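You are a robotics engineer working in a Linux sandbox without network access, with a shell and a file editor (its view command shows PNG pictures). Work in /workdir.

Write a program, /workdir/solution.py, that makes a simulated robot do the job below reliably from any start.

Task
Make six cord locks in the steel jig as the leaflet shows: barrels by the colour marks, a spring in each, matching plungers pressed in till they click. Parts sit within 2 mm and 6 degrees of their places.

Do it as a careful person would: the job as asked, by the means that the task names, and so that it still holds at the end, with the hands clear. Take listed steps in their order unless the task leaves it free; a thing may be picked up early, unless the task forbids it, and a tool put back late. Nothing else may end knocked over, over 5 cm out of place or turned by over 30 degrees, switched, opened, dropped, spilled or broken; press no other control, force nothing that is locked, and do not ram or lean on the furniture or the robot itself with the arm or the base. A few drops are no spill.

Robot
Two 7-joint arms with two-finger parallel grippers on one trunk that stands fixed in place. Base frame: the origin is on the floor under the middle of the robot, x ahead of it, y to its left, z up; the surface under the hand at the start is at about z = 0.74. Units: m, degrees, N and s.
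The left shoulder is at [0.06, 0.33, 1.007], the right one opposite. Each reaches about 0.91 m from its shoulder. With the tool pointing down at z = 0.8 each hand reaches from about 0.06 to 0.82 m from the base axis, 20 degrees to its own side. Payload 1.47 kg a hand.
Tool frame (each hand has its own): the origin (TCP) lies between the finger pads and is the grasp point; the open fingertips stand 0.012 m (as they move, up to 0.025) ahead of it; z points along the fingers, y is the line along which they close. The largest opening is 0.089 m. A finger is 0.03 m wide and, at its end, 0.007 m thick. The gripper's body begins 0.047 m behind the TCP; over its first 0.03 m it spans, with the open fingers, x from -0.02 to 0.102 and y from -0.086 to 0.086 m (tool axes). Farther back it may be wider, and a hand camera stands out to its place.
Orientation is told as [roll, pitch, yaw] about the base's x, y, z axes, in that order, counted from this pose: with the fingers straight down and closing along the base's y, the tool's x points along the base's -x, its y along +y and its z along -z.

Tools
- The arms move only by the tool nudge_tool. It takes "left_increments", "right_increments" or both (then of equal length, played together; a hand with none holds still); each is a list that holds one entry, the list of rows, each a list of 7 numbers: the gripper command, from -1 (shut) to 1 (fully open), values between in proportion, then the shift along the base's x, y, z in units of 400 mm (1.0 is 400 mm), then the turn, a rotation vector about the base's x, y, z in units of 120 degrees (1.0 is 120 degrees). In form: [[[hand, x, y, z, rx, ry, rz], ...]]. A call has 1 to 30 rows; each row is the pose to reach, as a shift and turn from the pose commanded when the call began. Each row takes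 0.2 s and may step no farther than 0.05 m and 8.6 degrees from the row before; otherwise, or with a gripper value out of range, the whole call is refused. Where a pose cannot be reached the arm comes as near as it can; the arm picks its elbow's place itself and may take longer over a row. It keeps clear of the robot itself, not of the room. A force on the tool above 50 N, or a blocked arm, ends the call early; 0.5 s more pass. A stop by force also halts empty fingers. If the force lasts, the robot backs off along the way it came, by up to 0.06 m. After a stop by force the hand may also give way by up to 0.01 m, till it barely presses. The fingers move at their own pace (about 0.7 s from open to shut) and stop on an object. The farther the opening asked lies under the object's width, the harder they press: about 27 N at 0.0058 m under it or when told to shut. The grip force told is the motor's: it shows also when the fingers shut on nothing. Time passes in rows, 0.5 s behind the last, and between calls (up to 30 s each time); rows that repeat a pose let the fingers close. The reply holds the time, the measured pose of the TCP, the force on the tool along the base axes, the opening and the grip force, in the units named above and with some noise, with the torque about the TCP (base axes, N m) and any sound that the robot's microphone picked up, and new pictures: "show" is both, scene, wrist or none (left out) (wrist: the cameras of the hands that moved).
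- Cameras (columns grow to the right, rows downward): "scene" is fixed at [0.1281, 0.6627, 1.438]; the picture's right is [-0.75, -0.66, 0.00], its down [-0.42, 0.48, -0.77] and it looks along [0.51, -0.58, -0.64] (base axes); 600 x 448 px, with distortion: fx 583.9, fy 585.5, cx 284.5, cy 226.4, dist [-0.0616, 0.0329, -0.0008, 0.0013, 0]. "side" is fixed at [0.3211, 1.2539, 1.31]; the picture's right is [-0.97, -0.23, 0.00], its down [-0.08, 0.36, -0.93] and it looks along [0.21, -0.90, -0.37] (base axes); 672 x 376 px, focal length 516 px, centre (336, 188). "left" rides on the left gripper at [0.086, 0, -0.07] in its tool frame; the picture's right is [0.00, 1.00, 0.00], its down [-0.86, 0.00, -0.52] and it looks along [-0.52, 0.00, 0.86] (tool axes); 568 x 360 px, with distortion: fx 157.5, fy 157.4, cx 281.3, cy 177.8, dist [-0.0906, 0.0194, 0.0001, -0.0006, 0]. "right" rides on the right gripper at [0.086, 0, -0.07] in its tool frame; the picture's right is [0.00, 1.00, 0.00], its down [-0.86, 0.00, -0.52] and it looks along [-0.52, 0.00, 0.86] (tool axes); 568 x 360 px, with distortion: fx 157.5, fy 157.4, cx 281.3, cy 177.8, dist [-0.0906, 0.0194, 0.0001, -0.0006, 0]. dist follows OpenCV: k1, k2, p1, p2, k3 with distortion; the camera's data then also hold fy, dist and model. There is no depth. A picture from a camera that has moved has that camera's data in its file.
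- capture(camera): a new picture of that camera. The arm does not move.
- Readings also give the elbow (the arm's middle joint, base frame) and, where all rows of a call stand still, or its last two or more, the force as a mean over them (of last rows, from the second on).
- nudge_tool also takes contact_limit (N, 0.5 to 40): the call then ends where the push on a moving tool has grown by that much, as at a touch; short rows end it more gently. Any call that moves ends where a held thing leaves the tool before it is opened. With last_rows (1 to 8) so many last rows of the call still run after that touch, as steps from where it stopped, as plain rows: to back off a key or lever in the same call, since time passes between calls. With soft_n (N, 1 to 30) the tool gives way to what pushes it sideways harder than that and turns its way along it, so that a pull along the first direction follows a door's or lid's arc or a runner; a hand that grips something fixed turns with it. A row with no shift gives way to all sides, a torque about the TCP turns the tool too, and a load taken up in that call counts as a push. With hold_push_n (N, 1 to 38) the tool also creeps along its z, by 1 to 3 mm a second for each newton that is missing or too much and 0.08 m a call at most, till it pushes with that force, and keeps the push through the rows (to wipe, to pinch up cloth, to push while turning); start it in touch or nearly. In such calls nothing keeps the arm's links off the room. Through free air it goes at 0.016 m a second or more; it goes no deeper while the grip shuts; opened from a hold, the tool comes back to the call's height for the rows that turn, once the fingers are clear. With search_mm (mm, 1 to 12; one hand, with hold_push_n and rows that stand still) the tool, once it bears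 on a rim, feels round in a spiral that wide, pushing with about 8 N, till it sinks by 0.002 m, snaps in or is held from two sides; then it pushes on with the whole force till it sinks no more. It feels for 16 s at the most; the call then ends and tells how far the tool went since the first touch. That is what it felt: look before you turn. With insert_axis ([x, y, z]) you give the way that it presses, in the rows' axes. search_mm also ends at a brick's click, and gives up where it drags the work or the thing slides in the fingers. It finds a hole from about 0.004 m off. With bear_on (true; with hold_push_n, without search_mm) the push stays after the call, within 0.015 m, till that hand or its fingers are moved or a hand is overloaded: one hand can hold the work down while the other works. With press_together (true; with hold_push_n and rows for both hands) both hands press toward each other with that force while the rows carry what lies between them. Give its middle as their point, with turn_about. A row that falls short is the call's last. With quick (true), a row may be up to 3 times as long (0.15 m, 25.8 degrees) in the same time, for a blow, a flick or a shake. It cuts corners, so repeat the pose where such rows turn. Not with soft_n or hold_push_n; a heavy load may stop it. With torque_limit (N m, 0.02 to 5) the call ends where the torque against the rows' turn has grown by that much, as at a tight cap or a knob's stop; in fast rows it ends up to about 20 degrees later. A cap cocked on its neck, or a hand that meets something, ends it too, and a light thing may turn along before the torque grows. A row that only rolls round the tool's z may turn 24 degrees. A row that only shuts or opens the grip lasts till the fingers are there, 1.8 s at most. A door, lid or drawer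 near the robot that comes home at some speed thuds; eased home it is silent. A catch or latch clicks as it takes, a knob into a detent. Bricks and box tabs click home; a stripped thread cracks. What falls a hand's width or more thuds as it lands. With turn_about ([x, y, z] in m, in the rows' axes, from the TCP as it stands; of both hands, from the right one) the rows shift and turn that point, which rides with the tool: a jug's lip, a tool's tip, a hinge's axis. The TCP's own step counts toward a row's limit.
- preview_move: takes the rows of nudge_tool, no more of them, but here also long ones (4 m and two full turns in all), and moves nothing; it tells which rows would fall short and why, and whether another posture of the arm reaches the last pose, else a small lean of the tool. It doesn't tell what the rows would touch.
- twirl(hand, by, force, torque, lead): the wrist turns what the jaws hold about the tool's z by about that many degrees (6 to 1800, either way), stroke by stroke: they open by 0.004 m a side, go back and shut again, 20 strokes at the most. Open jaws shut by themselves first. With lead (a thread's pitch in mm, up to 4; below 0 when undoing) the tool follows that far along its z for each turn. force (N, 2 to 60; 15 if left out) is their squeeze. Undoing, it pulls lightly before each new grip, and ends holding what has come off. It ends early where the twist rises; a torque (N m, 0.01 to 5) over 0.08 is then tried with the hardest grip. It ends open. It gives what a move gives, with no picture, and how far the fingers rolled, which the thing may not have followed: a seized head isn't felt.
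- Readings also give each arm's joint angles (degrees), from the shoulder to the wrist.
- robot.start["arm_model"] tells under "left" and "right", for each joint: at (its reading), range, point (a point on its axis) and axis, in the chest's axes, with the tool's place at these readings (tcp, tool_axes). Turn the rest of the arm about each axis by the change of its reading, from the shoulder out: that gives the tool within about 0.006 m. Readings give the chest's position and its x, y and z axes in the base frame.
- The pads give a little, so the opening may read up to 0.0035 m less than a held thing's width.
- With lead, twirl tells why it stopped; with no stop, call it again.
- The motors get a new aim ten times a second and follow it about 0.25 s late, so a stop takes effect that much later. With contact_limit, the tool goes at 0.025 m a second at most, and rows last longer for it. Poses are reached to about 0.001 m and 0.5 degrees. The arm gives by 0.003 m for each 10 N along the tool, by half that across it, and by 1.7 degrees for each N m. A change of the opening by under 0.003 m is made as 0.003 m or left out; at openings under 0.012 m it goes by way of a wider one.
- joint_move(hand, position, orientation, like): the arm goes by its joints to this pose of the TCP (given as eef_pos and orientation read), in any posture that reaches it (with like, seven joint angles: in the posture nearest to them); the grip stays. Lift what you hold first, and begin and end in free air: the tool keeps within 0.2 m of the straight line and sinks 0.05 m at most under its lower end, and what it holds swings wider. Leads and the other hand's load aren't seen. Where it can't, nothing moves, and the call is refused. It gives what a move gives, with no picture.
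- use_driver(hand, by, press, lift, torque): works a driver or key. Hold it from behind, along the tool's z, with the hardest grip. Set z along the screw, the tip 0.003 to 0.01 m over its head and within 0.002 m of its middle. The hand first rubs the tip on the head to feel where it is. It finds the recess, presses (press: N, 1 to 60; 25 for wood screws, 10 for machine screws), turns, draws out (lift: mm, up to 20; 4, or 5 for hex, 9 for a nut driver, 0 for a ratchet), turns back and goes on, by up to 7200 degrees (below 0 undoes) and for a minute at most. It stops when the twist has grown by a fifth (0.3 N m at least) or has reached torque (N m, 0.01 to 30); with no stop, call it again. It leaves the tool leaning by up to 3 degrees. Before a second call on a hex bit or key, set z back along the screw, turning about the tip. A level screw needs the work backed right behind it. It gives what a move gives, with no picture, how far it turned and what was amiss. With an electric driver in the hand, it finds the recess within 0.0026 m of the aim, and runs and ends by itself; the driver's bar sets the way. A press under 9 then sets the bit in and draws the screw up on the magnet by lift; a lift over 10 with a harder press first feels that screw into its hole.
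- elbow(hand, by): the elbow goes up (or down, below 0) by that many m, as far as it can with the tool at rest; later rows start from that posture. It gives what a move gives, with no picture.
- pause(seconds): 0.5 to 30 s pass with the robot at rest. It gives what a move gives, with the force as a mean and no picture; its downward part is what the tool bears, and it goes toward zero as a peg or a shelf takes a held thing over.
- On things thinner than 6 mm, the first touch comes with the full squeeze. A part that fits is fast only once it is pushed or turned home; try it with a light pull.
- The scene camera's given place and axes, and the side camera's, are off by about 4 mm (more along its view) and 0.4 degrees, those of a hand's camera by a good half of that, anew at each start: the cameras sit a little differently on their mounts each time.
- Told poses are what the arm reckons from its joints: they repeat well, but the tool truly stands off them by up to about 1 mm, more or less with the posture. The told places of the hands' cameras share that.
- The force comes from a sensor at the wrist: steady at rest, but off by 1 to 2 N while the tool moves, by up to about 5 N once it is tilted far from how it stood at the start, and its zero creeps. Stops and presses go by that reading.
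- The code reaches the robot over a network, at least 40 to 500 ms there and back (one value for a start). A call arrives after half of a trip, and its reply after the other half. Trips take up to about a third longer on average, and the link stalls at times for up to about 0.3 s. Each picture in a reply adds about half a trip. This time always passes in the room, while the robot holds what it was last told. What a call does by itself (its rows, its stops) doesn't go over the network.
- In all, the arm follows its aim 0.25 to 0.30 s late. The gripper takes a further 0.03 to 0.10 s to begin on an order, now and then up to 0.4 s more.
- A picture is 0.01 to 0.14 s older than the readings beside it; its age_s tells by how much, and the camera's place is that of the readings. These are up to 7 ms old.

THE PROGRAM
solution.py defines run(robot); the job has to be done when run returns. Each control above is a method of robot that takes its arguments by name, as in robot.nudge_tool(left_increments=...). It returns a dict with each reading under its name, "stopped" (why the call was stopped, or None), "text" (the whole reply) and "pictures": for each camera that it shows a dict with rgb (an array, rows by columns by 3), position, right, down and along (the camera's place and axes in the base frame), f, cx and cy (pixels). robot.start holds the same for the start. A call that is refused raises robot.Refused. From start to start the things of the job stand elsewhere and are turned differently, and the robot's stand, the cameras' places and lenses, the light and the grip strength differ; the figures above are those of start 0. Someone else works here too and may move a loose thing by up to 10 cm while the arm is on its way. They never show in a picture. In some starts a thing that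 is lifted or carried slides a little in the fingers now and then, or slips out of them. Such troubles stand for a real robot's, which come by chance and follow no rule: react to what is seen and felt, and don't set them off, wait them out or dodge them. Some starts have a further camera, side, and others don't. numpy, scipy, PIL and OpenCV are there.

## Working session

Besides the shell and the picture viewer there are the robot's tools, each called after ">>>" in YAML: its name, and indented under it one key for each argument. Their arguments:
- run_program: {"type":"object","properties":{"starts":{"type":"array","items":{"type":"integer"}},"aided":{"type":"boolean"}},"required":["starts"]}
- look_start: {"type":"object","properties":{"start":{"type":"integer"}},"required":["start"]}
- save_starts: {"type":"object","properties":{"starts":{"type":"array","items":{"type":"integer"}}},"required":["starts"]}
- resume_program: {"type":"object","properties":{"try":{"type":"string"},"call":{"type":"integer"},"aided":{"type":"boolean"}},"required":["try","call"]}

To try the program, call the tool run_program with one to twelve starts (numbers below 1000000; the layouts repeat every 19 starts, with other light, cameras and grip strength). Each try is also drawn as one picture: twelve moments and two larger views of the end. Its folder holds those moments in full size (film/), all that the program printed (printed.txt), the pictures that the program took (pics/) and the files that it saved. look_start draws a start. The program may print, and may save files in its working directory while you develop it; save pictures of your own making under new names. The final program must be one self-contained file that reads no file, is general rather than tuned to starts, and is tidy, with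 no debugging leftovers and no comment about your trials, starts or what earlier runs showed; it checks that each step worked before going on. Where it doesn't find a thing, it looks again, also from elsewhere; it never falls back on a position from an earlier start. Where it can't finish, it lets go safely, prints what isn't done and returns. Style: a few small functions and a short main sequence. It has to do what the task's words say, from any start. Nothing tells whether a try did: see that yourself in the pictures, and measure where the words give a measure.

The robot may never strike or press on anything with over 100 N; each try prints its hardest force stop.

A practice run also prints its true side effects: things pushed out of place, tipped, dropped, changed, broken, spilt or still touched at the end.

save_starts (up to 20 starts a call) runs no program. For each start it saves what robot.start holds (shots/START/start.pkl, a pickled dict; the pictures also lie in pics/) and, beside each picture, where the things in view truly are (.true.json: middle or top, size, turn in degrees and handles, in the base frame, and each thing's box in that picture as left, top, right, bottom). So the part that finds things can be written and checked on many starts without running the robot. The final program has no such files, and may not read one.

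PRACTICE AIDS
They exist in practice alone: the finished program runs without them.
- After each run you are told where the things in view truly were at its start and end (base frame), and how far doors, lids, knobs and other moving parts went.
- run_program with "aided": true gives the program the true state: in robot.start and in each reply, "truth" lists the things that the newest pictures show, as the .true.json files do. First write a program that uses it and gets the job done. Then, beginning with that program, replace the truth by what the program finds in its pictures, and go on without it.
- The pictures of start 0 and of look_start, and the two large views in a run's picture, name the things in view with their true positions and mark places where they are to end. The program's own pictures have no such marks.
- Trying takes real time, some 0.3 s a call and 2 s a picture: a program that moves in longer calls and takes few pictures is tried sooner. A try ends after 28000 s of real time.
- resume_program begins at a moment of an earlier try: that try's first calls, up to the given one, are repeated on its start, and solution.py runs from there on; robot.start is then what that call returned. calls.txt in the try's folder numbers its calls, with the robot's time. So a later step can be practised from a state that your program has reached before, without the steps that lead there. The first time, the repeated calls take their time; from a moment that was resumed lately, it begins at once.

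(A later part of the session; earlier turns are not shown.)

```bash
cd /workdir && sed -n 1,520p solution.py
```

```text
"""Make six flat cord locks in the steel jig: barrels, then springs, then plungers.

The hand cameras find everything by fitting outlines of known shapes. A part
that lies on its side, or that no single grip can bring to its place, is first
set down on a clear spot between the arms. Lengths are in m, angles in degrees.
"""
from contextlib import suppress
from copy import copy
from dataclasses import dataclass, replace
from functools import lru_cache, partial
from itertools import product

import cv2
import numpy as np
from scipy.ndimage import binary_fill_holes
from scipy.spatial.transform import Rotation

MM = 0.001
UP = np.array([0.0, 0.0, 1.0])
TABLE = 0.74
BOARD_TOP, SLOT_FLOOR = TABLE + 14 * MM, TABLE + 7 * MM
JIG_TOP, POCKET_FLOOR = TABLE + 20 * MM, TABLE + 10 * MM
BARREL_TOP = POCKET_FLOOR + 30 * MM
OTHER, GREEN, RED, YELLOW, BLUE, DARK, PALE, WIRE = range(8)
COLOURS = {RED: "red", YELLOW: "yellow", BLUE: "blue"}


# ---------------------------------------------------------------- poses and shapes

def turn(axis, degrees):
    c, s = np.cos(np.radians(degrees)), np.sin(np.radians(degrees))
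    return np.roll([[1, 0, 0], [0, c, -s], [0, s, c]], "xyz".index(axis), (0, 1))


def frame(axes=np.eye(3), origin=(0, 0, 0)):
    pose = np.eye(4)
    pose[:3, :3], pose[:3, 3] = axes, origin
    return pose


def apply(pose, points):
    return np.asarray(points) @ pose[:3, :3].T + pose[:3, 3]


def shifted(pose, shift):
    return frame(pose[:3, :3], pose[:3, 3] + shift)


def bearing(vector):
    return np.degrees(np.arctan2(vector[1], vector[0]))


def apart(a, b):
    """Distance between two points as seen from above."""
    return np.hypot(a[0] - b[0], a[1] - b[1])


def box(xs, ys, zs):
    return np.array(list(product(xs, ys, zs)), float) * MM


def lattice(xs, ys, zs, pitch):
    return box(*(np.linspace(low, high, int(abs(high - low) / pitch) + 2) for low, high in (xs, ys, zs)))


def prism(length, width, heights, radius, centre=(0, 0)):
    """Corner points of an upright prism with rounded edges; sizes in mm."""
    arc = np.radians([0, 22.5, 45, 67.5, 90])
    corner = np.c_[length / 2 + radius * (np.cos(arc) - 1), width / 2 + radius * (np.sin(arc) - 1)]
    ring = np.vstack([corner * sign for sign in product((1, -1), repeat=2)]) + centre
    return np.vstack([np.c_[ring, np.full(len(ring), z)] for z in heights]) * MM


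@dataclass(eq=False)
class Kind:
    name: str
    solids: list     # convex pieces about the middle: x is the long way, z is up
    rests: list      # the ways it can lie on a level surface, upright first
    grip: float      # the height over its middle at which it is pinched
    depth: float     # how far below that the fingers may reach
    lean: float      # set down leaning by this much, it still rights itself
    seat: float      # the height of its middle when it is let go in the jig

    @property
    def points(self):
        return np.vstack(self.solids)


BARREL = Kind("barrel", [prism(26, 18, (-15, 15), 5)],
              [np.eye(3), turn("x", 90), turn("y", 90)], 7 * MM, 9 * MM, 8, BARREL_TOP - 15 * MM)
SPRING = Kind("spring", [prism(10, 10, (-9, 9), 5)],
              [np.eye(3), turn("x", 90)], 4.5 * MM, 5 * MM, 10, BARREL_TOP + 2.5 * MM)
PLUNGER = Kind("plunger", [prism(26, 18, (5, 14), 5), prism(18, 10, (-14, 5), 2)],
               [np.eye(3), turn("x", 79), turn("y", 79), turn("x", 180)], 9.5 * MM, 9 * MM, 0, BARREL_TOP + 6 * MM)
STAGES = [BARREL, SPRING, PLUNGER]
EMPTY, WITH_BARREL, WITH_SPRING, WITH_PLUNGER, JAMMED = range(5)   # what a pocket holds
# a barrel's mouth and cord holes: middle, outward direction, outline about the middle, area in square mm
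OPENINGS = [(15 * MM * UP, UP, prism(19, 11, [0], 2), 200)] + [
    (np.array([0, 9 * side, 6]) * MM, (0, side, 0), prism(6, 6, [0], 3)[:, [0, 2, 1]], 28) for side in (1, -1)]
JIG = prism(276, 62, (-20, 0), 4)
POCKETS = np.array([(44 * i - 110, 6, 0) for i in range(6)]) * MM
MARKS = [prism(23, 11.5, [0], 3, (44 * i - 110, -19)) for i in range(6)]
BOARD_SIZE = (146 * MM, 200 * MM)
CAMERA = np.array([86, 0, -70]) * MM
BODY = np.vstack([lattice((15, 104), (-28, 28), (-90, -47), 15), lattice((-55, 42), (-42, 42), (-200, -77), 17)])
WRIST = np.vstack([lattice((-76, -76), (-90, 90), (-247, -247), 12) + turn("y", -angle)[:, 2] * 60 * MM
                   for angle in range(0, 121, 10)])


@dataclass(eq=False)
class Part:
    kind: Kind
    colour: int
    pose: np.ndarray
    surface: float = TABLE   # the level below which it can't be seen
    quality: float = 1.0     # how well it matches the pictures, from 0 to 1
    looks: int = 0           # how often it was seen from close by
    jammed: bool = False     # whether it is a barrel with a spring stuck aslant in it

    @property
    def place(self):
        return self.pose[:3, 3]

    @property
    def top(self):
        """The direction of the end that is to be turned up: a jammed barrel has to be emptied."""
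        return self.pose[:3, 2] * (-1 if self.jammed else 1)

    @property
    def upright(self):
        return (abs(self.top[2]) if self.kind is SPRING else self.top[2]) > 0.96

    @property
    def on_jig(self):
        return self.surface == JIG_TOP

    @property
    def doubtful(self):
        return self.quality < (0.62 if self.kind is SPRING else 0.75)

    @property
    def puzzling(self):
        """Whether close looks at it have disagreed, as they do when it leans on something."""
        return self.looks > 1

    @property
    def reversed(self):
        return replace(self, pose=self.pose @ frame(turn("x", 180)))

    @property
    def model(self):
        return [(solid, self.colour) for solid in self.kind.solids]

    @property
    def solids(self):
        return [np.maximum(apply(self.pose, solid), (-9, -9, self.surface)) for solid in self.kind.solids]


def resting(kind, axes, place, floor):
    """The pose of a part that is turned so and touches a level floor."""
    return frame(axes, (place[0], place[1], floor - (kind.points @ axes[2]).min()))


def reach_of_tips(width):
    """How far the fingertips stand ahead of the TCP: they swing on 55 mm links."""
    return (np.sqrt(55 ** 2 - (width / MM / 2 - 8.9) ** 2) - 30.5) * MM


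@lru_cache(64)
def fingers(width):
    """Boxes round the fingers and their links, in the tool's frame."""
    gap, tip = width / MM / 2, reach_of_tips(width) / MM
    pieces = []
    for side in (1, -1):
        pieces += [lattice((-15, 15), (side * gap, side * (gap + 7)), (tip - 17, tip), 4),
                   lattice((-15, 15), (side * gap, side * (gap + 11)), (tip - 40, tip - 17), 7),
                   np.vstack([lattice((-19, 19), (side * gap, side * (gap + 28)), (tip - 60, tip - 42), 12),
                              lattice((-19, 19), (side * 10, side * (gap + 46)), (tip - 78, -60), 12)])]
    return pieces


def tool_pose(aim):
    """An aim is x, y, z, the heading of the camera's side, and the fingers' tilt toward that heading."""
    return frame(turn("z", aim[3]) @ turn("y", -aim[4]) @ np.diag([1, -1, -1]), aim[:3])


def raised(aim, height):
    return aim + (0, 0, height, 0, 0)


def wrapped(angle, period=360):
    return (angle + period / 2) % period - period / 2


# ---------------------------------------------------------------- pictures

def chroma(rgb):
    """Red and blue against green, as logarithms that don't change with brightness."""
    level = np.log(rgb + 4)
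    return level[..., 0] - level[..., 1], level[..., 2] - level[..., 1]


def balanced(rgb):
    """Take out cast and exposure: roughly by the white gripper, then by the green table."""
    rgb = rgb.astype(np.float32)
    rough = rgb[:200] / np.median(rgb[320:350, 250:310], (0, 1)) * 150
    red, blue = chroma(rough)
    table = rgb[:200][(abs(red + 0.15) < 0.08) & (abs(blue + 0.04) < 0.12) & (rgb[:200, :, 1] > 50)]
    seen = np.median(table, 0) if len(table) > 2000 else np.median(rgb[320:350, 250:310], (0, 1)) * (0.86, 1, 0.96)
    return (rgb * np.array([139, 160, 139]) / seen).astype(np.float32)


def labelled(rgb, hand):
    """Each pixel's colour class."""
    red, blue = chroma(cv2.GaussianBlur(rgb, (0, 0), 0.6))
    hue, strength = np.degrees(np.arctan2(blue + 0.05, red)), np.hypot(red, blue + 0.05)
    red, blue = chroma(cv2.GaussianBlur(rgb, (0, 0), 1.0))
    green, level = -(red + blue) / 2, cv2.GaussianBlur(rgb[..., 1], (0, 0), 0.6)
    label = np.select([(strength > 0.35) & (abs(hue + 5) < 25),
                       (strength > 0.45) & (abs(hue + 86) < 10),
                       (strength > 0.30) & (abs(hue - 133) < 25),
                       (green > 0.085) & (green < 0.26) & (abs(red - blue) < 0.17) & (level > 45),
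                       (strength < 0.3) & (level < 95), strength < 0.2],
                      [RED, YELLOW, BLUE, GREEN, DARK, PALE], OTHER).astype(np.uint8)
    for colour in COLOURS:
        label[binary_fill_holes(label == colour) & np.isin(label, (OTHER, DARK))] = colour
    label[wiry(rgb, np.where(strength > 0.28, 0, green)) & ~grown(strength > 0.28, 2) & ~hand] = WIRE
    return label


def wiry(rgb, green):
    """Small patches that are greyer and darker than the table, or lighter than the black board, round them."""
    def peaks(kind, radius):
        return cv2.GaussianBlur(cv2.morphologyEx(level, kind, disc(radius)), (0, 0), 1.1)

    level, green = np.log(cv2.GaussianBlur(rgb.mean(2), (0, 0), 0.6) + 4), green.clip(0, 0.16)
    table = cv2.morphologyEx(green, cv2.MORPH_CLOSE, disc(10))
    greyer = cv2.GaussianBlur(table - green, (0, 0), 0.8) / 0.028 + peaks(cv2.MORPH_BLACKHAT, 5) / 0.35 > 1
    lighter = (peaks(cv2.MORPH_TOPHAT, 3) > 0.08) & (cv2.morphologyEx(level, cv2.MORPH_OPEN, disc(8)) < np.log(110))
    return binary_fill_holes(cv2.morphologyEx(np.uint8(np.where(table > 0.1, greyer, lighter)), cv2.MORPH_CLOSE, disc(1)))


def disc(radius):
    return cv2.getStructuringElement(cv2.MORPH_ELLIPSE, (2 * int(round(radius)) + 1,) * 2)


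def grown(mask, radius):
    return cv2.dilate(mask.astype(np.uint8), disc(radius)) > 0


def fill(canvas, corners, value=1):
    hull = cv2.convexHull(np.int32(np.clip(corners, -4000, 4000) * 16))
    cv2.fillConvexPoly(canvas, hull, value, cv2.LINE_8, 4)
    return canvas


def sample(image, pixels, how=cv2.INTER_LINEAR):
    flat = np.float32(pixels).reshape(-1, pixels.shape[-2], 2)
    values = cv2.remap(image, flat[..., 0], flat[..., 1], how)
    return values.reshape(pixels.shape[:-1] + image.shape[2:])


class View:
    """A hand camera's picture, with each pixel's colour class and the camera's pose."""

    def __init__(self, picture, tool, width, mount):
        axes = np.column_stack([picture["right"], picture["down"], picture["along"]])
        self.shot, self.pose = (picture, tool, width), frame(axes, picture["position"]) @ mount
        self.focal = np.array([picture["f"], picture.get("fy", picture["f"])])
        self.centre = np.array([picture["cx"], picture["cy"]])
        self.dist = np.asarray(picture.get("dist", np.zeros(5)), float)
        self.rgb = balanced(picture["rgb"])
        hand = grown(self.covered([apply(tool, piece) for piece in fingers(width)]), 1.6)
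        hand[285:] = True
        self.label, self.open = labelled(self.rgb, hand), np.uint8(~hand)

    @property
    def eye(self):
        return self.pose[:3, 3]

    def project(self, points):
        x, y, z = np.moveaxis((points - self.eye) @ self.pose[:3, :3], -1, 0)
        x, y = x / np.maximum(z, 0.005), y / np.maximum(z, 0.005)
        k1, k2, p1, p2, k3 = self.dist
        r2 = np.minimum(x * x + y * y, 9)
        radial = 1 + r2 * (k1 + r2 * (k2 + r2 * k3))
        return np.stack([x * radial + 2 * p1 * x * y + p2 * (r2 + 2 * x * x),
                         y * radial + 2 * p2 * x * y + p1 * (r2 + 2 * y * y)], -1) * self.focal + self.centre

    def ground(self, pixel, height):
        """The point at this height that the pixel shows."""
        plain = cv2.undistortPoints(np.float64([[(pixel - self.centre) / self.focal]]), np.eye(3), self.dist)
        ray = self.pose[:3, :3] @ np.append(plain[0, 0], 1)
        return self.eye + ray * (height - self.eye[2]) / min(ray[2], -0.01)

    def covered(self, solids):
        mask = np.zeros(self.rgb.shape[:2], np.uint8)
        for solid in solids:
            fill(mask, self.project(solid))
        return mask > 0

    def without(self, solids, margin=1):
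        """This view with these things left out of it."""
        rest = copy(self)
        rest.open = self.open & ~grown(self.covered(solids), margin)
        return rest

    def read(self, points):
        """The colour class at each point, and whether the picture shows the point."""
        pixels = self.project(points)
        return sample(self.label, pixels, cv2.INTER_NEAREST), sample(self.open, pixels, cv2.INTER_NEAREST) > 0

    def colours(self, points):
        return sample(self.rgb, self.project(points))

    def slant(self, point):
        """How far from straight down the camera looks at the point."""
        return np.degrees(np.arctan2(apart(point, self.eye), self.eye[2] - point[2]))

    def scale(self, point):
        return self.focal[0] / ((point - self.eye) @ self.pose[:3, 2])


# ---------------------------------------------------------------- fitting outlines

def rim(view, solid, pose):
    """Points along a convex piece's outline, and the outward direction at each in the picture."""
    pixels = view.project(apply(pose, solid))
    order = cv2.convexHull(np.float32(pixels), returnPoints=False).ravel()
    order = np.append(order, order[0])
    sides = np.diff(pixels[order], axis=0)
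    lengths = np.hypot(*sides.T) + 1e-9
    ends = np.append(0, np.cumsum(lengths))
    steps = np.linspace(0, ends[-1], int(np.clip(ends[-1] / 1.5, 8, 300)), endpoint=False)
    points = np.column_stack([np.interp(steps, ends, solid[order, k]) for k in range(3)])
    along = (sides / lengths[:, None])[np.searchsorted(ends, steps, "right") - 1]
    return points, along[:, ::-1] * (1, -1)


def edges(view, model, pose, reach):
    """Outline points, their directions and where the picture has each edge, within reach pixels."""
    found, steps = [], np.linspace(-reach, reach, 13)
    for solid, colour in model:
        points, normals = rim(view, solid, pose)
        pixels = view.project(apply(pose, points))
        probes = pixels[:, None] + normals[:, None] * steps[:, None]
        colours, labels = sample(view.rgb, probes), sample(view.label, probes, cv2.INTER_NEAREST)
        inside, outside = colours[:, :2].mean(1), colours[:, -2:].mean(1)
        contrast = ((inside - outside) ** 2).sum(1) + 1e-6
        share = ((colours - outside[:, None]) * (inside - outside)[:, None]).sum(2) / contrast[:, None]
        offset = (share.clip(0, 1).mean(1) - 0.5) * 13 * (steps[1] - steps[0])
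        good = (labels[:, 0] == colour) & (labels[:, -1] != colour) & (contrast > 20 ** 2)
        good &= sample(view.open, probes, cv2.INTER_NEAREST).all(1)
        found.append(np.c_[points, normals, (pixels * normals).sum(1) + offset][good])
    return np.vstack(found)


def moved(pose, change):
    return frame(Rotation.from_rotvec(change[3:], degrees=True).as_matrix() @ pose[:3, :3], pose[:3, 3] + change[:3] * MM)


def refine(views, model, pose, give, reaches=(4, 3, 2.5, 2.5)):
    """Move a model till its outline meets the edges in the views; also count the edge points that agree.

    give says how freely it may shift (mm) and turn about x, y and z.
    """
    change, misses = np.zeros(6), np.zeros(0)
    for reach in reaches:
        seen = [(view, edges(view, model, moved(pose, change), reach)) for view in views]

        def misfit(trial):
            now = moved(pose, trial)
            return np.concatenate([(view.project(apply(now, e[:, :3])) * e[:, 3:5]).sum(1) - e[:, 5] for view, e in seen])

        start, first = change, misfit(change)
        slope = np.column_stack([(misfit(start + 0.01 * unit) - first) / 0.01 for unit in np.eye(6)])
        misses, prior = first, np.diag(1 / np.square(give))
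        for _ in range(4):
            weighted = slope.T / (1 + (5 * misses / reach) ** 2)
            change = start - np.linalg.solve(weighted @ slope + prior, weighted @ first + prior @ start)
            misses = first + slope @ (change - start)
    return moved(pose, change), int((abs(misses) < 0.7).sum())


def mount_error(views):
    """How the camera sits on the hand against its supposed place, from the outlines of the fingertips."""
    _, tool, width = views[0].shot
    hand, tip, gap = np.linalg.inv(views[0].pose) @ tool, reach_of_tips(width) / MM - 1, width / MM / 2
    model = [(apply(hand, box((-15, 15), (side * gap, side * (gap + 7.3)), (tip - 16, tip))), DARK) for side in (1, -1)]
    plain = [copy(view) for view in views]
    for view in plain:
        view.pose, view.open = np.eye(4), np.ones_like(view.open)
        view.label = np.uint8(np.where(view.rgb.max(2) < 95, DARK, OTHER))
    return np.linalg.inv(refine(plain, model, np.eye(4), (2.5, 2.5, 2.5, 0.25, 0.25, 0.25), (8, 5, 3, 2.5, 2.5))[0])


# ---------------------------------------------------------------- the table as seen from above

CELL, CORNER, CELLS = 2 * MM, np.array([0.1, -0.66]), (480, 740)
CELL_GRID = np.stack(np.indices(CELLS)[::-1], -1)


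def cell_of(points):
    """Map pixels (column, row) of points; rows run along x."""
    return ((np.asarray(points)[..., :2] - CORNER) / CELL)[..., ::-1]


def point_of(cells, height):
    places = np.asarray(cells)[..., ::-1] * CELL + CORNER
    return np.concatenate([places, np.full(places.shape[:-1] + (1,), height)], -1)


def lookup(chart, points):
    cells = np.rint(cell_of(points)).astype(int)
    return chart[cells[..., 1].clip(0, CELLS[0] - 1), cells[..., 0].clip(0, CELLS[1] - 1)]


def footprint(solid):
    return fill(np.zeros(CELLS, np.uint8), cell_of(solid)) > 0


def fused(views, height, hidden=()):
    """For each cell at this height, the share of the views that show each colour class there."""
    points = point_of(CELL_GRID, height).astype(np.float32)
    votes = np.zeros(CELLS + (8,), np.float32)
    for view in views:
        steep = (view.eye[2] - height) / np.linalg.norm(points - view.eye, axis=2)
        near = np.nonzero(steep > 0.5)
        pixels = np.rint(view.project(points[near])).astype(int)
        shown = np.pad(view.without(hidden, 3).open, 1)
        columns, rows = (pixels + 1).clip(0, np.array(shown.shape[::-1]) - 1).T
        votes[near + (np.pad(view.label, 1)[rows, columns],)] += shown[rows, columns] * steep[near] ** 4
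    return votes / (votes.sum(2, keepdims=True) + 1e-6)


def patches(mask, smallest, largest, height):
    """The middles of the patches whose area, in square mm, lies between the two."""
    _, _, stats, middles = cv2.connectedComponentsWithStats(np.uint8(mask))
    areas = stats[1:, cv2.CC_STAT_AREA] * (CELL / MM) ** 2
    return point_of(middles[1:][(areas >= smallest) & (areas <= largest)], height)


def find_jig(views):
    """The jig's pose and the colours of its marks: six coloured patches in a row on a pale bar."""
    share = fused(views, JIG_TOP)
    colours = share[..., list(COLOURS)]
    marks = np.array([mark.mean(0) for mark in MARKS])
    steel = box(range(-132, 133, 44), (-19, 6, 24), [0])
    beside = np.vstack([box(range(-110, 111, 44), (-45, 45), [0]), box((-152, 152), (-20, 20), [0])])
    tests = [(colours.max(2), marks, 1), (share[..., PALE] + share[..., WIRE], steel, 1), (share[..., PALE], beside, -1)]
    seeds = patches(colours.max(2) > 0.5, 100, 600, JIG_TOP)
    best, pose = 1.2, None
    for yaw in np.arange(0, 360, 1.5) if len(seeds) else ():
        axes = turn("z", yaw)
        origins = (seeds[:, None] - marks @ axes.T).reshape(-1, 1, 3)
        scores = sum(sign * lookup(chart, origins + spots @ axes.T).mean(1) for chart, spots, sign in tests)
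        if scores.max() > best:
            best, pose = scores.max(), frame(axes, origins[scores.argmax(), 0])
    if pose is None:
        return None
    return Jig(pose, [list(COLOURS)[lookup(colours, apply(pose, mark * 0.5 + mark.mean(0) * 0.5)).sum(0).argmax()]
                      for mark in MARKS]).seen_in(views, (6, 4, 3, 2.5))


@dataclass(eq=False)
class Jig:
    pose: np.ndarray
    colours: list

    def seen_in(self, views, reaches=(4, 3, 2.5, 2.5)):
        """The jig as these views show it, or None if its marks aren't where they were."""
        pose, agreed = refine(views, list(zip(MARKS, self.colours)), self.pose, (8, 8, 1.5, 0.2, 0.2, 4), reaches)
        level = frame(turn("z", bearing(pose[:, 0])), (*pose[:2, 3], JIG_TOP))
        return Jig(level, self.colours) if agreed > 40 else None

    def pocket(self, index):
        return apply(self.pose, POCKETS[index])


def find_board(views):
    """The black board as a list of one solid, or of none."""
    dark = binary_fill_holes(fused(views, BOARD_TOP)[..., DARK] > 0.5)
    outlines = cv2.findContours(np.uint8(opened(dark, disc(4))), cv2.RETR_EXTERNAL, cv2.CHAIN_APPROX_SIMPLE)[0]
    for outline in outlines:
        rectangle = cv2.minAreaRect(outline)
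        if np.allclose(np.sort(rectangle[1]) * CELL, BOARD_SIZE, rtol=0.15):
            return [np.vstack([point_of(cv2.boxPoints(rectangle), height) for height in (TABLE, BOARD_TOP)])]
    return []


def opened(mask, shape):
    return cv2.morphologyEx(cv2.morphologyEx(np.uint8(mask), cv2.MORPH_CLOSE, disc(1)), cv2.MORPH_OPEN, shape) > 0


def clutter(views, known):
    """Heights of whatever else stands on the table: low things, and leaflets that lean back."""
    share = fused(views, TABLE + 5 * MM, known)
    past_edge = np.maximum.accumulate(opened(share[..., GREEN] > 0.5, disc(2)))
    taken = opened((share.sum(2) > 0.5) & (share[..., GREEN] < 0.2) & past_edge, disc(2))
    pale = taken & (share[..., PALE] + share[..., WIRE] > 0.4) & (point_of(CELL_GRID, 0)[..., 0] > 0.71)
    ramp = np.cumsum(np.maximum.accumulate(opened(pale, np.ones((5, 25)))), 0) * CELL * 1.9
    return np.float32(TABLE + np.select([ramp > 0, taken, ~past_edge], [np.minimum(ramp + 3 * MM, 0.3), 34 * MM, -0.1]))


def bulk(heights, radius):
    """The cells that lie off the table, or in things so wide that a disc of this many cells fits them."""
    return opened(abs(heights - TABLE) > MM, disc(radius))


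# ---------------------------------------------------------------- telling parts

PATCH = 45


class Patch:
    """What a view shows round a point, flattened onto the level of that point at 1 mm a pixel."""

    def __init__(self, view, point, colour):
        self.eye, self.point = view.eye, point
        steps = np.arange(-PATCH, PATCH + 1) * MM
```

```bash
cd /workdir && sed -n 520,1010p solution.py
```

```text
        steps = np.arange(-PATCH, PATCH + 1) * MM
        points = point + np.stack([*np.meshgrid(steps, steps), np.zeros((len(steps),) * 2)], -1)
        pixels = view.project(points)
        self.shown = sample(view.open, pixels, cv2.INTER_NEAREST).astype(np.float32)
        self.colour = sample(np.float32(view.label == colour), pixels) * self.shown
        rivals = grown(np.isin(view.label, [c for c in COLOURS if c != colour]), 3 * (colour == WIRE))
        self.clear = self.shown * (1 - 0.8 * sample(np.float32(rivals), pixels))
        self.evidence = 2 * self.colour - self.clear

    def drawn(self, solids, inset=0.4):
        canvas = np.zeros(self.shown.shape, np.uint8)
        for solid in solids:
            flat = self.eye + (solid - self.eye) * ((self.point[2] - self.eye[2]) / (solid[:, 2:] - self.eye[2]))
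            flat = (flat - self.point)[:, :2] / MM + PATCH
            fill(canvas, flat - inset * np.sign(flat - flat.mean(0)))
        return canvas

    def fit(self, part):
        """How well the part's outline holds the colour, which ends a little inside the true edge."""
        return max((self.evidence * self.drawn(part.solids, inset)).sum() for inset in (0.4, 0.9, 1.4, 1.9))

    def overlap(self, part):
        """Areas that the part's outline and its colour have in common and cover together; the share that is shown."""
        drawn = self.drawn(part.solids)
        together = np.maximum(self.colour, drawn * self.clear) * grown(drawn, 5)
        return (self.colour * drawn).sum(), together.sum(), (self.shown * drawn).sum() / (drawn.sum() + 1)


def hollowness(view, barrel):
    """How far a view bears out a barrel's openings: their area times their darkness against their rims."""
    total, sight = 0, (view.eye - barrel.place) @ barrel.pose[:3, :3] / np.linalg.norm(view.eye - barrel.place)
    for middle, outward, outline, area in OPENINGS:
        rims = outline * (1 + 2.2 * MM / np.linalg.norm(outline, axis=1, keepdims=True))
        inner, outer = (np.median(view.colours(apply(barrel.pose, middle + ring)).max(-1)) + 10 for ring in (0.4 * outline, rims))
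        total += area * (sight @ outward) * (np.log(outer / inner) - 0.25) * (sight @ outward > 0.15)
    return total


def guesses(colour, point, floors):
    """Every way in which a part of this colour can rest at the point."""
    for kind, floor in product([SPRING] if colour == WIRE else [BARREL, PLUNGER], floors):
        surface = {SLOT_FLOOR: BOARD_TOP, POCKET_FLOOR: JIG_TOP}.get(floor, floor)
        if surface > floor and (kind is BARREL) != (floor == POCKET_FLOOR):
            continue
        for rest in kind.rests[:1] if surface > floor else kind.rests[floor == BOARD_TOP:]:
            standing = abs(rest[2, 2]) > 0.9
            period = {BARREL: (180, 180), SPRING: (180, 15), PLUNGER: (360, 180)}[kind][int(standing)]
            for yaw in range(0, period, 15):
                yield Part(kind, colour, resting(kind, turn("z", yaw) @ rest, point, floor), surface)


def candidates(views, flats, colour, point, floors, search=10):
    """The few guesses whose outlines fit best, each moved to where it does so; barrels both ways round."""
    scored, chosen = [], {}
    for part in guesses(colour, point, floors):
        fit = sum(cv2.matchTemplate(flat.evidence, np.float32(flat.drawn(part.solids)[search:-search, search:-search]),
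                                    cv2.TM_CCORR) for flat in flats)
        _, score, _, shift = cv2.minMaxLoc(fit)
        scored.append((score, replace(part, pose=shifted(part.pose, np.append(np.subtract(shift, search), 0) * MM))))
    for _, part in sorted(scored, key=lambda entry: -entry[0]):
        chosen.setdefault((part.kind, round(part.place[2] / MM)), part)
    if colour == WIRE:
        return list(chosen.values())[:1]
    parts = [replace(part, pose=refine(views, part.model, part.pose, (3, 3, 0.3, 0.1, 0.1, 8), (3, 2.5, 2.5))[0])
             for part in list(chosen.values())[:4]]
    return parts + [part.reversed for part in parts if part.kind is BARREL]


def identify(views, colour, point, floors, expected=None):
    """The part that best explains the colour near a point, in doubt the expected one; None if no view shows the point."""
    def merit(part):
        alike = expected is not None and part.kind is expected.kind
        return (sum(flat.fit(part) for flat in flats) + sum(hollowness(view, part) for view in views if part.kind is BARREL)
                + (alike and 30 + 18 * part.pose[:3, 2] @ expected.pose[:3, 2]))

    views = sorted((view for view in views if view.slant(point) < 58 and view.read(point[None])[1]),
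                   key=lambda view: view.slant(point))[:3]
    if not views:
        return None
    flats = [Patch(view, np.append(point[:2], TABLE + 15 * MM), colour) for view in views]
    part = max(candidates(views, flats, colour, point, floors), key=merit)
    common, together, shown = np.transpose([flat.overlap(part) for flat in flats])
    return replace(part, quality=common.sum() / (together.sum() + 1) * min(shown.max() + 0.1, 1))


def likely(part, slack=0):
    return part is not None and part.quality + slack > (0.5 if part.kind is SPRING else 0.62)


def convincing(part):
    return likely(part) and (part.kind is SPRING or part.on_jig or not part.doubtful)


def find_parts(views, colours, floors_at, hidden, barred, slack):
    """The loose parts of these colours that the views show outside the barred cells, the surest first."""
    shares = [(height, fused(views, height, hidden)) for height in (TABLE + 16 * MM, TABLE + 6 * MM, TABLE + 28 * MM)]
    found, parts = [], []
    for colour, (height, share) in product(colours, shares):
        least, most, level = (20, 500, 0.5) if colour == WIRE else (100, 2500, 0.6)
        for point in patches(share[..., colour] > level, least, most, height):
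            if not lookup(barred, point) and all(apart(part.place, point) > 5 * MM for part in found):
                found += filter(partial(likely, slack=slack), [identify(views, colour, point, floors_at(point))])
    for part in sorted(found, key=lambda part: -part.quality):
        if all(apart(part.place, other.place) > (11 if part.kind is SPRING else 17) * MM for other in parts):
            parts.append(part)
    return parts


def contents(view, pose, colour, expected):
    """What a view from above shows in the pocket with this pose, in doubt what is expected there."""
    wall, bore = prism(22, 14, [20], 3), box((-6, -3, 0, 3, 6), (-2, 0, 2), [20])
    if (view.read(apply(pose, wall))[0] == colour).mean() < 0.3:
        return EMPTY
    inner, outer = (view.colours(apply(pose, points)) for points in (bore, wall))
    if (view.read(apply(pose, bore))[0] == colour).all() and inner.mean() > 0.85 * outer.mean():
        return WITH_PLUNGER
    peak, inside, ring, beside = wire_in(view, pose, np.median(outer, 0))
    if peak > 60 and ring - beside < 0.46 * peak:
        return JAMMED
    return WITH_SPRING if ring - inside > (0 if expected >= WITH_SPRING else 3) else WITH_BARREL


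def wire_in(view, pose, paint):
    """The grey that wire adds to a bore's paint: at its peak, and inside, on and beside the best ring.

    A seated spring shows as a ring, a jammed one as a streak, and the empty seat as a dull disc.
    """
    def grey(points):
        colours = view.colours(apply(pose, points))
        return (colours.min(-1) * paint.max() - colours.max(-1) * paint.min()) / (np.ptp(paint) + 1)

    circle = np.array([turn("z", angle)[:, 0] for angle in range(-15, 345, 15)]) * MM
    middles = lattice((-2.5, 2.5), (-2, 2), (10, 10), 0.5)[::2, None]
    inside, ring, outside = (grey(middles + radius * circle) for radius in (1.5, 4.3, 7.3))
    inside, ring, beside = inside.mean(1), ring.mean(1), np.maximum(outside[:, :3].mean(1), outside[:, 12:15].mean(1))
    best = (ring - beside).argmax()
    return np.percentile(grey(lattice((-9.5, 9.5), (-5.5, 5.5), (10, 10), 0.5)), 97), inside[best], ring[best], beside[best]


def lean_of(view, pose, lock):
    """Where and how far the colour of the parts in a pocket sticks out of their upright outline."""
    grid = lattice((-22, 22), (-14, 14), (20, 20), 0.7)
    outline = np.uint8(view.covered([solid for part in lock for solid in part.solids]))
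    due = sample(outline, view.project(apply(pose, grid)), cv2.INTER_NEAREST) > 0
    shown = view.read(apply(pose, grid))[0] == lock[0].colour
    low, high = np.percentile(grid[shown], (2, 98), 0) - np.percentile(grid[due], (2, 98), 0)
    return pose[:3, :3] @ (low.clip(max=0) + high.clip(min=0))


# ---------------------------------------------------------------- the arms

OPEN, CRUISE = 0.0888, 0.856
POSTURE, UNWOUND = np.array([[0, 10, 0, 110, 0, 80, 0], [0, -30, 0, 120, 0, 30, 0]], float)


class Trouble(Exception):
    """A step did not go as planned."""


class Arm:
    def __init__(self, robot, side):
        self.robot, self.side, self.sign = robot, side, 1 if side == "left" else -1
        self.shoulder = np.array([0.06, 0.33 * self.sign, 1.007])
        self.home = np.array([0.38, 0.47 * self.sign, 0.96, 0, 0])
        self.reply, self.opening, self.mount, self.clicked = robot.start, OPEN, np.eye(4), False
        self.load, self.tilt = None, 0   # the held part in the tool's frame, and the tilt at which it was taken
        self.lens = apply(np.linalg.inv(self.tool), robot.start["pictures"][side]["position"])
        self.straighten()

    def linkage(self, angles):
        """How the tool moves when the joints turn from their first readings to these."""
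        model, motion = self.robot.start["arm_model"][self.side], np.eye(4)
        pivots = np.add(model["point"], self.robot.start["chest position"])
        for pivot, axis, change in zip(pivots, np.array(model["axis"]), np.subtract(angles, model["at"])):
            axes = Rotation.from_rotvec(axis * change, degrees=True).as_matrix()
            motion = motion @ frame(axes, pivot - axes @ pivot)
        return motion

    def swing(self, pose, like):
        """Bring the tool to a pose by the joints, in the posture that is nearest to this one."""
        turned = Rotation.from_matrix(pose[:3, :3] @ np.diag([-1, 1, -1])).as_euler("xyz", degrees=True)
        self.reply = self.robot.joint_move(hand=self.side, position=pose[:3, 3].tolist(), orientation=turned.tolist(),
                                           like=like.tolist())

    def straighten(self):
        """Go home, into the posture that leaves the joints the most room; a wound-up arm first unwinds in steps."""
        try:
            self.swing(tool_pose(self.home), POSTURE)
        except self.robot.Refused:
            first = np.linalg.inv(self.linkage(self.angles)) @ self.tool
            for angles in np.linspace(self.angles, UNWOUND, 7)[1:]:
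                with suppress(self.robot.Refused):
                    self.swing(self.linkage(angles) @ first, angles)
            self.swing(tool_pose(self.home), POSTURE)
        self.aim = self.home.copy()

    @property
    def angles(self):
        return np.array(self.reply[self.side + "_joint angles"])

    @property
    def contorted(self):
        return (abs(self.angles[[0, 2, 4]]) > (75, 75, 115)).any()

    @property
    def tool(self):
        turned = Rotation.from_euler("xyz", self.reply[self.side + "_orientation"], degrees=True).as_matrix()
        return frame(turned @ np.diag([-1, 1, -1]), self.reply[self.side + "_eef_pos"])

    @property
    def width(self):
        return self.reply[self.side + "_width"]

    @property
    def held(self):
        """The part in the fingers, where it now is."""
        return replace(self.load, pose=self.tool @ self.load.pose)

    def unwound(self, aim):
        """The same aim, with its heading counted from the arm's outward direction."""
        outward = bearing(aim[:3] - self.shoulder)
        return np.array([*aim[:3], outward + wrapped(aim[3] - outward), aim[4]])

    def strain(self, aim):
        """How awkward an aim is for the arm; infinite if it is beyond it."""
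        along = tool_pose(aim)[:3, 2]
        wrist = aim[:3] - 0.2468 * along - self.shoulder
        stretch = np.hypot(wrist @ along, np.linalg.norm(np.cross(wrist, along)) - 0.076)
        twist, across = abs(wrapped(aim[3] - bearing(aim[:3] - self.shoulder))), -self.sign * aim[1]
        on_trunk = -self.sign * wrist[1] - wrist[0] > 0.29
        if not 0.2 < stretch < 0.636 or twist > 135 or across > 0.25 or on_trunk or not -31 <= aim[4] <= 61:
            return np.inf
        limits = [stretch - 0.6, 0.24 + aim[4] / 500 - stretch, 0.22 - apart(wrist, -self.shoulder), across / 4]
        return abs(aim[4]) / 20 + (twist / 100) ** 2 + np.maximum(limits, 0).sum() / 0.025

    def send(self, shifts, turns, **options):
        grip = np.full((len(shifts), 1), self.opening / OPEN * 2 - 1)
        rows = np.hstack([grip, shifts / 0.4, turns / 120]).tolist()
        self.reply = self.robot.nudge_tool(**{self.side + "_increments": [rows]}, **options)
        place, self.clicked = self.tool[:3, 3], self.clicked or "snap" in self.reply["text"]
        self.aim = np.append(place + (self.aim[:3] + shifts[-1] - place).clip(-0.0006, 0.0006), self.aim[3:])

    def go(self, *aims):
        """Move through these aims in straight lines."""
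        steps = [self.aim]
        for aim in aims:
            way = aim - steps[-1]
            count = np.ceil(max(np.linalg.norm(way[:3]) / 0.04, abs(way[3:]).sum() / 7, 1e-3))
            steps += list(np.linspace(steps[-1], aim, int(count) + 1)[1:])
        for batch in np.array_split(steps[1:] + steps[-1:], len(steps) // 22 + 1):
            turns = Rotation.from_matrix([tool_pose(aim)[:3, :3] @ self.tool[:3, :3].T for aim in batch])
            self.send(batch[:, :3] - self.aim[:3], turns.as_rotvec(degrees=True))
            axis = self.tool[:3, 0]
            self.aim[3:] = batch[-1, 3] + wrapped(bearing(axis) - batch[-1, 3]), np.degrees(np.arcsin(axis[2]))
            if self.reply["stopped"]:
                raise Trouble("the move was stopped: " + self.reply["stopped"])
        if not np.allclose(self.tool, tool_pose(aims[-1]), atol=(0.04, 0.04, 0.04, 0.003)):
            raise Trouble("the hand fell short of its aim")

    def shift(self, vector, pace=0.02, **options):
        """Move by so much as the hand stands, in steps no longer than the pace."""
        shifts = np.linspace(np.zeros(3), vector, int(min(np.linalg.norm(vector) / pace + 2, 30)))[1:]
        self.send(shifts, 0 * shifts, **options)

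    def rise(self, height):
        self.shift(height * UP)

    def push(self, height, force, pace):
        """Go straight down to this height, or till the hand meets this force; how far above it the hand ends."""
        self.shift((height - self.aim[2]) * UP, pace, contact_limit=force)
        return self.aim[2] - height

    def lower(self, height, pace):
        """Go down gently; an early touch counts only if it is felt twice."""
        short = self.push(height, 4, pace)
        return short if short < 5 * MM else self.push(height, 4, pace)

    def feel(self, height):
        """Feel round for the hole under the held part and push it in; how far above this height the hand ends."""
        self.send(np.zeros((3, 3)), np.zeros((3, 3)), hold_push_n=9, search_mm=5, insert_axis=[0, 0, -1])
        return self.aim[2] - height

    def grip(self, opening):
        self.opening = opening
        self.send(np.zeros((3, 3)), np.zeros((3, 3)))

    def look(self):
        """A picture whose place is reckoned from the tool's, so that eye and hand are off by the same."""
        picture = self.robot.capture(camera=self.side)["pictures"][self.side]
        return View(dict(picture, position=apply(self.tool, self.lens)), self.tool, self.width, self.mount)


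# ---------------------------------------------------------------- choosing grips

PLAY = 9 * MM
TILTS = (-10, -2, 0, 2, 10, 20, 30, 40, 50, 60)   # any tilt but 0 holds a part near the pads' lower edge

# strokes beside and between the barrels: from and to (mm on the jig), the hand's angle to the jig, its opening
STROKES = [((-160, -24), (150, -24), 60, 0), ((-160, 36), (150, 36), 120, 0)] + [
    ((x, -25), (x, 55), 90, 37 * MM) for x in (-110, -22, 66, 110)]


class Relief:
    """The heights of the things on the table, to keep a hand off them."""

    def __init__(self, heights, solids):
        for solid in solids:
            heights = np.where(footprint(solid), np.maximum(heights, np.float32(solid[:, 2].max())), heights)
        self.tight, self.roomy = cv2.dilate(heights, disc(1)), cv2.dilate(heights, disc(3))

    def crowding(self, aim, opening):
        """Nothing where the hand has room, something where it has little, infinite where it would touch."""
        points = apply(tool_pose(aim), np.vstack(fingers(round(opening, 3)) + [BODY] + [WRIST] * int(aim[4] > 35)))
        if (lookup(self.tight, points) > points[:, 2]).any():
            return np.inf
        return 2.0 * (lookup(self.roomy, points) > points[:, 2]).any()


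def headings(part):
    """The headings at which level jaws lie flat against the part."""
    if part.kind is SPRING and part.upright:
        return list(range(0, 360, 15))
    return [bearing(axis) + side for axis in part.pose[:3, :3].T if abs(axis[2]) < 0.3 for side in (90, -90)]


def faced(part, heading):
    """A spring has no top: count as its top the upper end, or the one that points away from this heading."""
    if part.kind is SPRING and part.pose[:3, 2] @ (turn("z", heading)[:, 0] - 2 * UP) > 0:
        return part.reversed
    return part


def pinch(part, heading, tilt, edgewise=False):
    """The aim at which the pads hold the part, if need be with their very edge, and its width between them."""
    points, axes = apply(part.pose, part.kind.points), tool_pose((0, 0, 0, heading, tilt))[:3, :3]
    across, end = points @ axes[:, 1], faced(part, heading).top
    spot = part.place + (UP if part.kind is BARREL and end[2] < -0.7 else end) * part.kind.grip
    spot += axes[:, 1] * ((across.max() + across.min()) / 2 - spot @ axes[:, 1])
    depth, (sine, _, cosine) = min(spot[2] - points[:, 2].min() - 1.5 * MM, part.kind.depth), abs(axes[2])
    inset = 1.5 * MM if edgewise else depth / (sine + cosine)
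    on_pad = (np.sign(tilt) * (inset - 15 * MM), 0, reach_of_tips(np.ptp(across)) - (depth - inset * sine) / cosine)
    return aim_for(on_pad, spot, heading, tilt), np.ptp(across)


def aim_for(riding, point, heading, tilt):
    """The aim that brings a point that rides with the tool to this point."""
    return np.array([*(point - tool_pose((0, 0, 0, heading, tilt))[:3, :3] @ riding), heading, tilt])


def in_hand(part, aim):
    return replace(part, pose=np.linalg.inv(tool_pose(aim)) @ faced(part, aim[3]).pose, surface=-np.inf)


@dataclass(eq=False)
class Way:
    """A way to stand over something of this width with a hand."""
    cost: float
    arm: Arm
    aim: np.ndarray
    width: float
    edgewise: bool = False   # whether the pads hold it only with their edge
    askew: bool = False      # whether they close on its corners, which does to get it out of a tight place

    def resembles(self, arm, aim):
        return (arm is self.arm and apart(aim, self.aim) < 0.03
                and abs(wrapped(aim[3] - self.aim[3])) < 40 and abs(aim[4] - self.aim[4]) < 15)


def cheapest(ways):
    return min((way for way in ways if way and way.cost < np.inf), key=lambda way: way.cost, default=None)


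class Planner:
    """Weighs the ways to take one part and to put it somewhere; a way like one that has failed costs more."""

    def __init__(self, arms, relief, failures):
        self.arms, self.relief, self.failures = arms, relief, failures
        self.sequel = lru_cache(None)(self.sequel)

    def way(self, arm, aim, width, extra=0):
        cost = arm.strain(aim) + extra + 3 * sum(way.resembles(arm, aim) for way in self.failures)
        if cost < np.inf:
            cost += self.relief.crowding(aim, width + PLAY)
        return Way(cost, arm, arm.unwound(aim), width)

    def grip(self, part, put, askew=False):
        """The way to take the part that costs least, together with the way that put finds to put it down."""
        ways, best = [], None
        for heading, tilt, edgewise in product(range(0, 360, 15) if askew else headings(part), TILTS, (False, True)):
            aim, width = pinch(part, heading, tilt, edgewise)
            ways += [replace(self.way(arm, aim, width, 6 * edgewise), edgewise=edgewise, askew=askew) for arm in self.arms]
        for way in sorted(ways, key=lambda way: way.cost):
            if way.cost >= (best.cost if best else np.inf):
                break
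            then = put(way.arm, in_hand(part, way.aim), way.width, way.aim[4])
            best = cheapest([best, then and replace(way, cost=way.cost + then.cost)])
        return best

    def into(self, jig, pocket, arm, load, width, tilt):
        """The best way to bring an upright part to its place in the jig.

        A spring jams unless it is let go in the middle of the oblong bore, so the jaws should close along that.
        """
        middle = np.append(jig.pocket(pocket)[:2], load.kind.seat)
        if load.kind is SPRING:
            turns = [(angle, 4 * abs(np.cos(np.radians(angle)))) for angle in range(0, 360, 30)]
        else:
            turns = [(angle + 90 * (width > 22 * MM), 0) for angle in (0, 180)]
        return cheapest(self.way(arm, aim_for(load.place, middle, bearing(jig.pose[:, 0]) + angle, tilt), width, extra)
                        for angle, extra in turns)

    def upon(self, jig, pocket):
        """The best way to stand on a plunger in the jig with the lowest edge of the shut fingertips."""
        top, ways = np.append(jig.pocket(pocket)[:2], PLUNGER.seat + 14 * MM), []
        for arm, angle, tilt in product(self.arms, range(0, 360, 90), range(0, 61, 10)):
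            edge = (-15 * MM * np.sign(tilt), 0, reach_of_tips(0))
            aim = aim_for(edge, top, bearing(jig.pose[:, 0]) + angle, tilt)
            ways.append(self.way(arm, aim, 0, tilt / 20 + 0.7 * (apart(aim, arm.aim) > 0.15)))
        return cheapest(ways)

    def around(self, part, lean):
        """The best way to close the jaws on a part in the jig, along its lean if that can be done."""
        return cheapest(self.way(arm, *pinch(part, heading, tilt), 3 * abs(np.cos(np.radians(heading - bearing(lean)))))
                        for arm, heading, tilt in product(self.arms, headings(part), range(0, 31, 10)))

    def sequel(self, x, y, heading):
        """What it will cost to stand up a part that is left lying here with its foot toward this heading."""
        aim = np.array([x, y, TABLE + 0.03, heading, TILTS[-1]])
        return min([self.way(arm, aim, 0.02).cost for arm in self.arms] + [15])

    def onto(self, spots, arm, load, width, tilt):
        """The best way to set a part down on one of these spots: upright, or else a step nearer to that."""
        up = tool_pose((0, 0, 0, 0, tilt))[:3, :3] @ load.top
        lean, slack = np.degrees(np.arctan2(up[0], up[2])), load.kind.lean
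        if up[2] < -0.7:
            swings = [(80, 0), (-80, 0), (60, 1), (-60, 1)]
        elif abs(up[1]) > 0.7:
            swings = [(0, 7)]
        else:
            swings = [(lean, 0), (lean - np.sign(lean) * slack, 1.5)] + [(0, 7)] * int(abs(lean) > 60)
        ways = []
        for (swing, extra), heading, spot in product(swings, range(0, 360, 45), spots):
            axes = tool_pose((0, 0, 0, heading, tilt + swing))[:3, :3]
            pose = resting(load.kind, axes @ load.pose[:3, :3], spot, TABLE)
            aim = aim_for(load.place, pose[:3, 3], heading, tilt + swing)
            drop = max(TABLE + 1.5 * MM - aim[2] - (fingers(round(width, 3))[0] @ axes[2]).min(), 0)
            top = axes @ load.top
            if drop < (5 * MM if top[2] > 0.9 else 15 * MM):
                later = 0 if top[2] > 0.9 else self.sequel(*spot[:2], round(bearing(-top) / 15) * 15)
                later += arm.strain(np.append(aim[:4], tilt)) - tilt / 20 if load.jammed and top[2] > 0.7 else 0
                ways.append(self.way(arm, raised(aim, drop), width, extra + drop / 0.003 + later))
        return cheapest(ways)

    def along(self, jig, start, end, angle, opening):
        """The ways over as much of a stroke as one hand can make just off the jig, mirrored to end near the robot."""
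        sense = 1 if jig.pose[0, 0] < 0 else -1
        points = apply(jig.pose, np.linspace((*start, 4), (*end, 4), 12) * (sense * MM, MM, MM))
        tips, strokes = reach_of_tips(opening) * UP, []
        for arm, heading in product(self.arms, bearing(jig.pose[:, 0]) + sense * angle + np.array([0, 180])):
            ways = [self.way(arm, aim_for(tips, point, heading, 0), opening - PLAY) for point in points]
            strokes.append([way for way in ways if way.cost < np.inf])
        return max(strokes, key=lambda ways: (len(ways), -sum(way.cost for way in ways)))


# ---------------------------------------------------------------- the workplace

MIDDLE = (0.45, 0.03)


class Bench:
    """The two arms, and what is known of the things on the table."""

    def __init__(self, robot):
        self.arms = [Arm(robot, "right"), Arm(robot, "left")]
        self.jig, self.board, self.parts, self.heights = None, [], [], np.full(CELLS, TABLE, np.float32)
        self.progress = [0] * len(POCKETS)   # how many of the stages each pocket is through
        self.locked = [False] * len(POCKETS)
        self.presses, self.leans, self.checked = [0] * len(POCKETS), {}, set()
        self.attempt, self.failures, self.surveyed = None, [], False
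        self.troubles = self.detours = self.searches = 0   # all since the last part went in

    def fitted(self, kind, pocket):
        """A part as it sits in this pocket."""
        middle = {BARREL: BARREL.seat, SPRING: BARREL_TOP - 19 * MM, PLUNGER: PLUNGER.seat - MM}[kind]
        pose = frame(self.jig.pose[:3, :3], np.append(self.jig.pocket(pocket)[:2], middle))
        return Part(kind, self.colour_for(kind, pocket), pose, JIG_TOP)

    def colour_for(self, kind, pocket):
        return WIRE if kind is SPRING else self.jig.colours[pocket]

    def lock(self, pocket):
```

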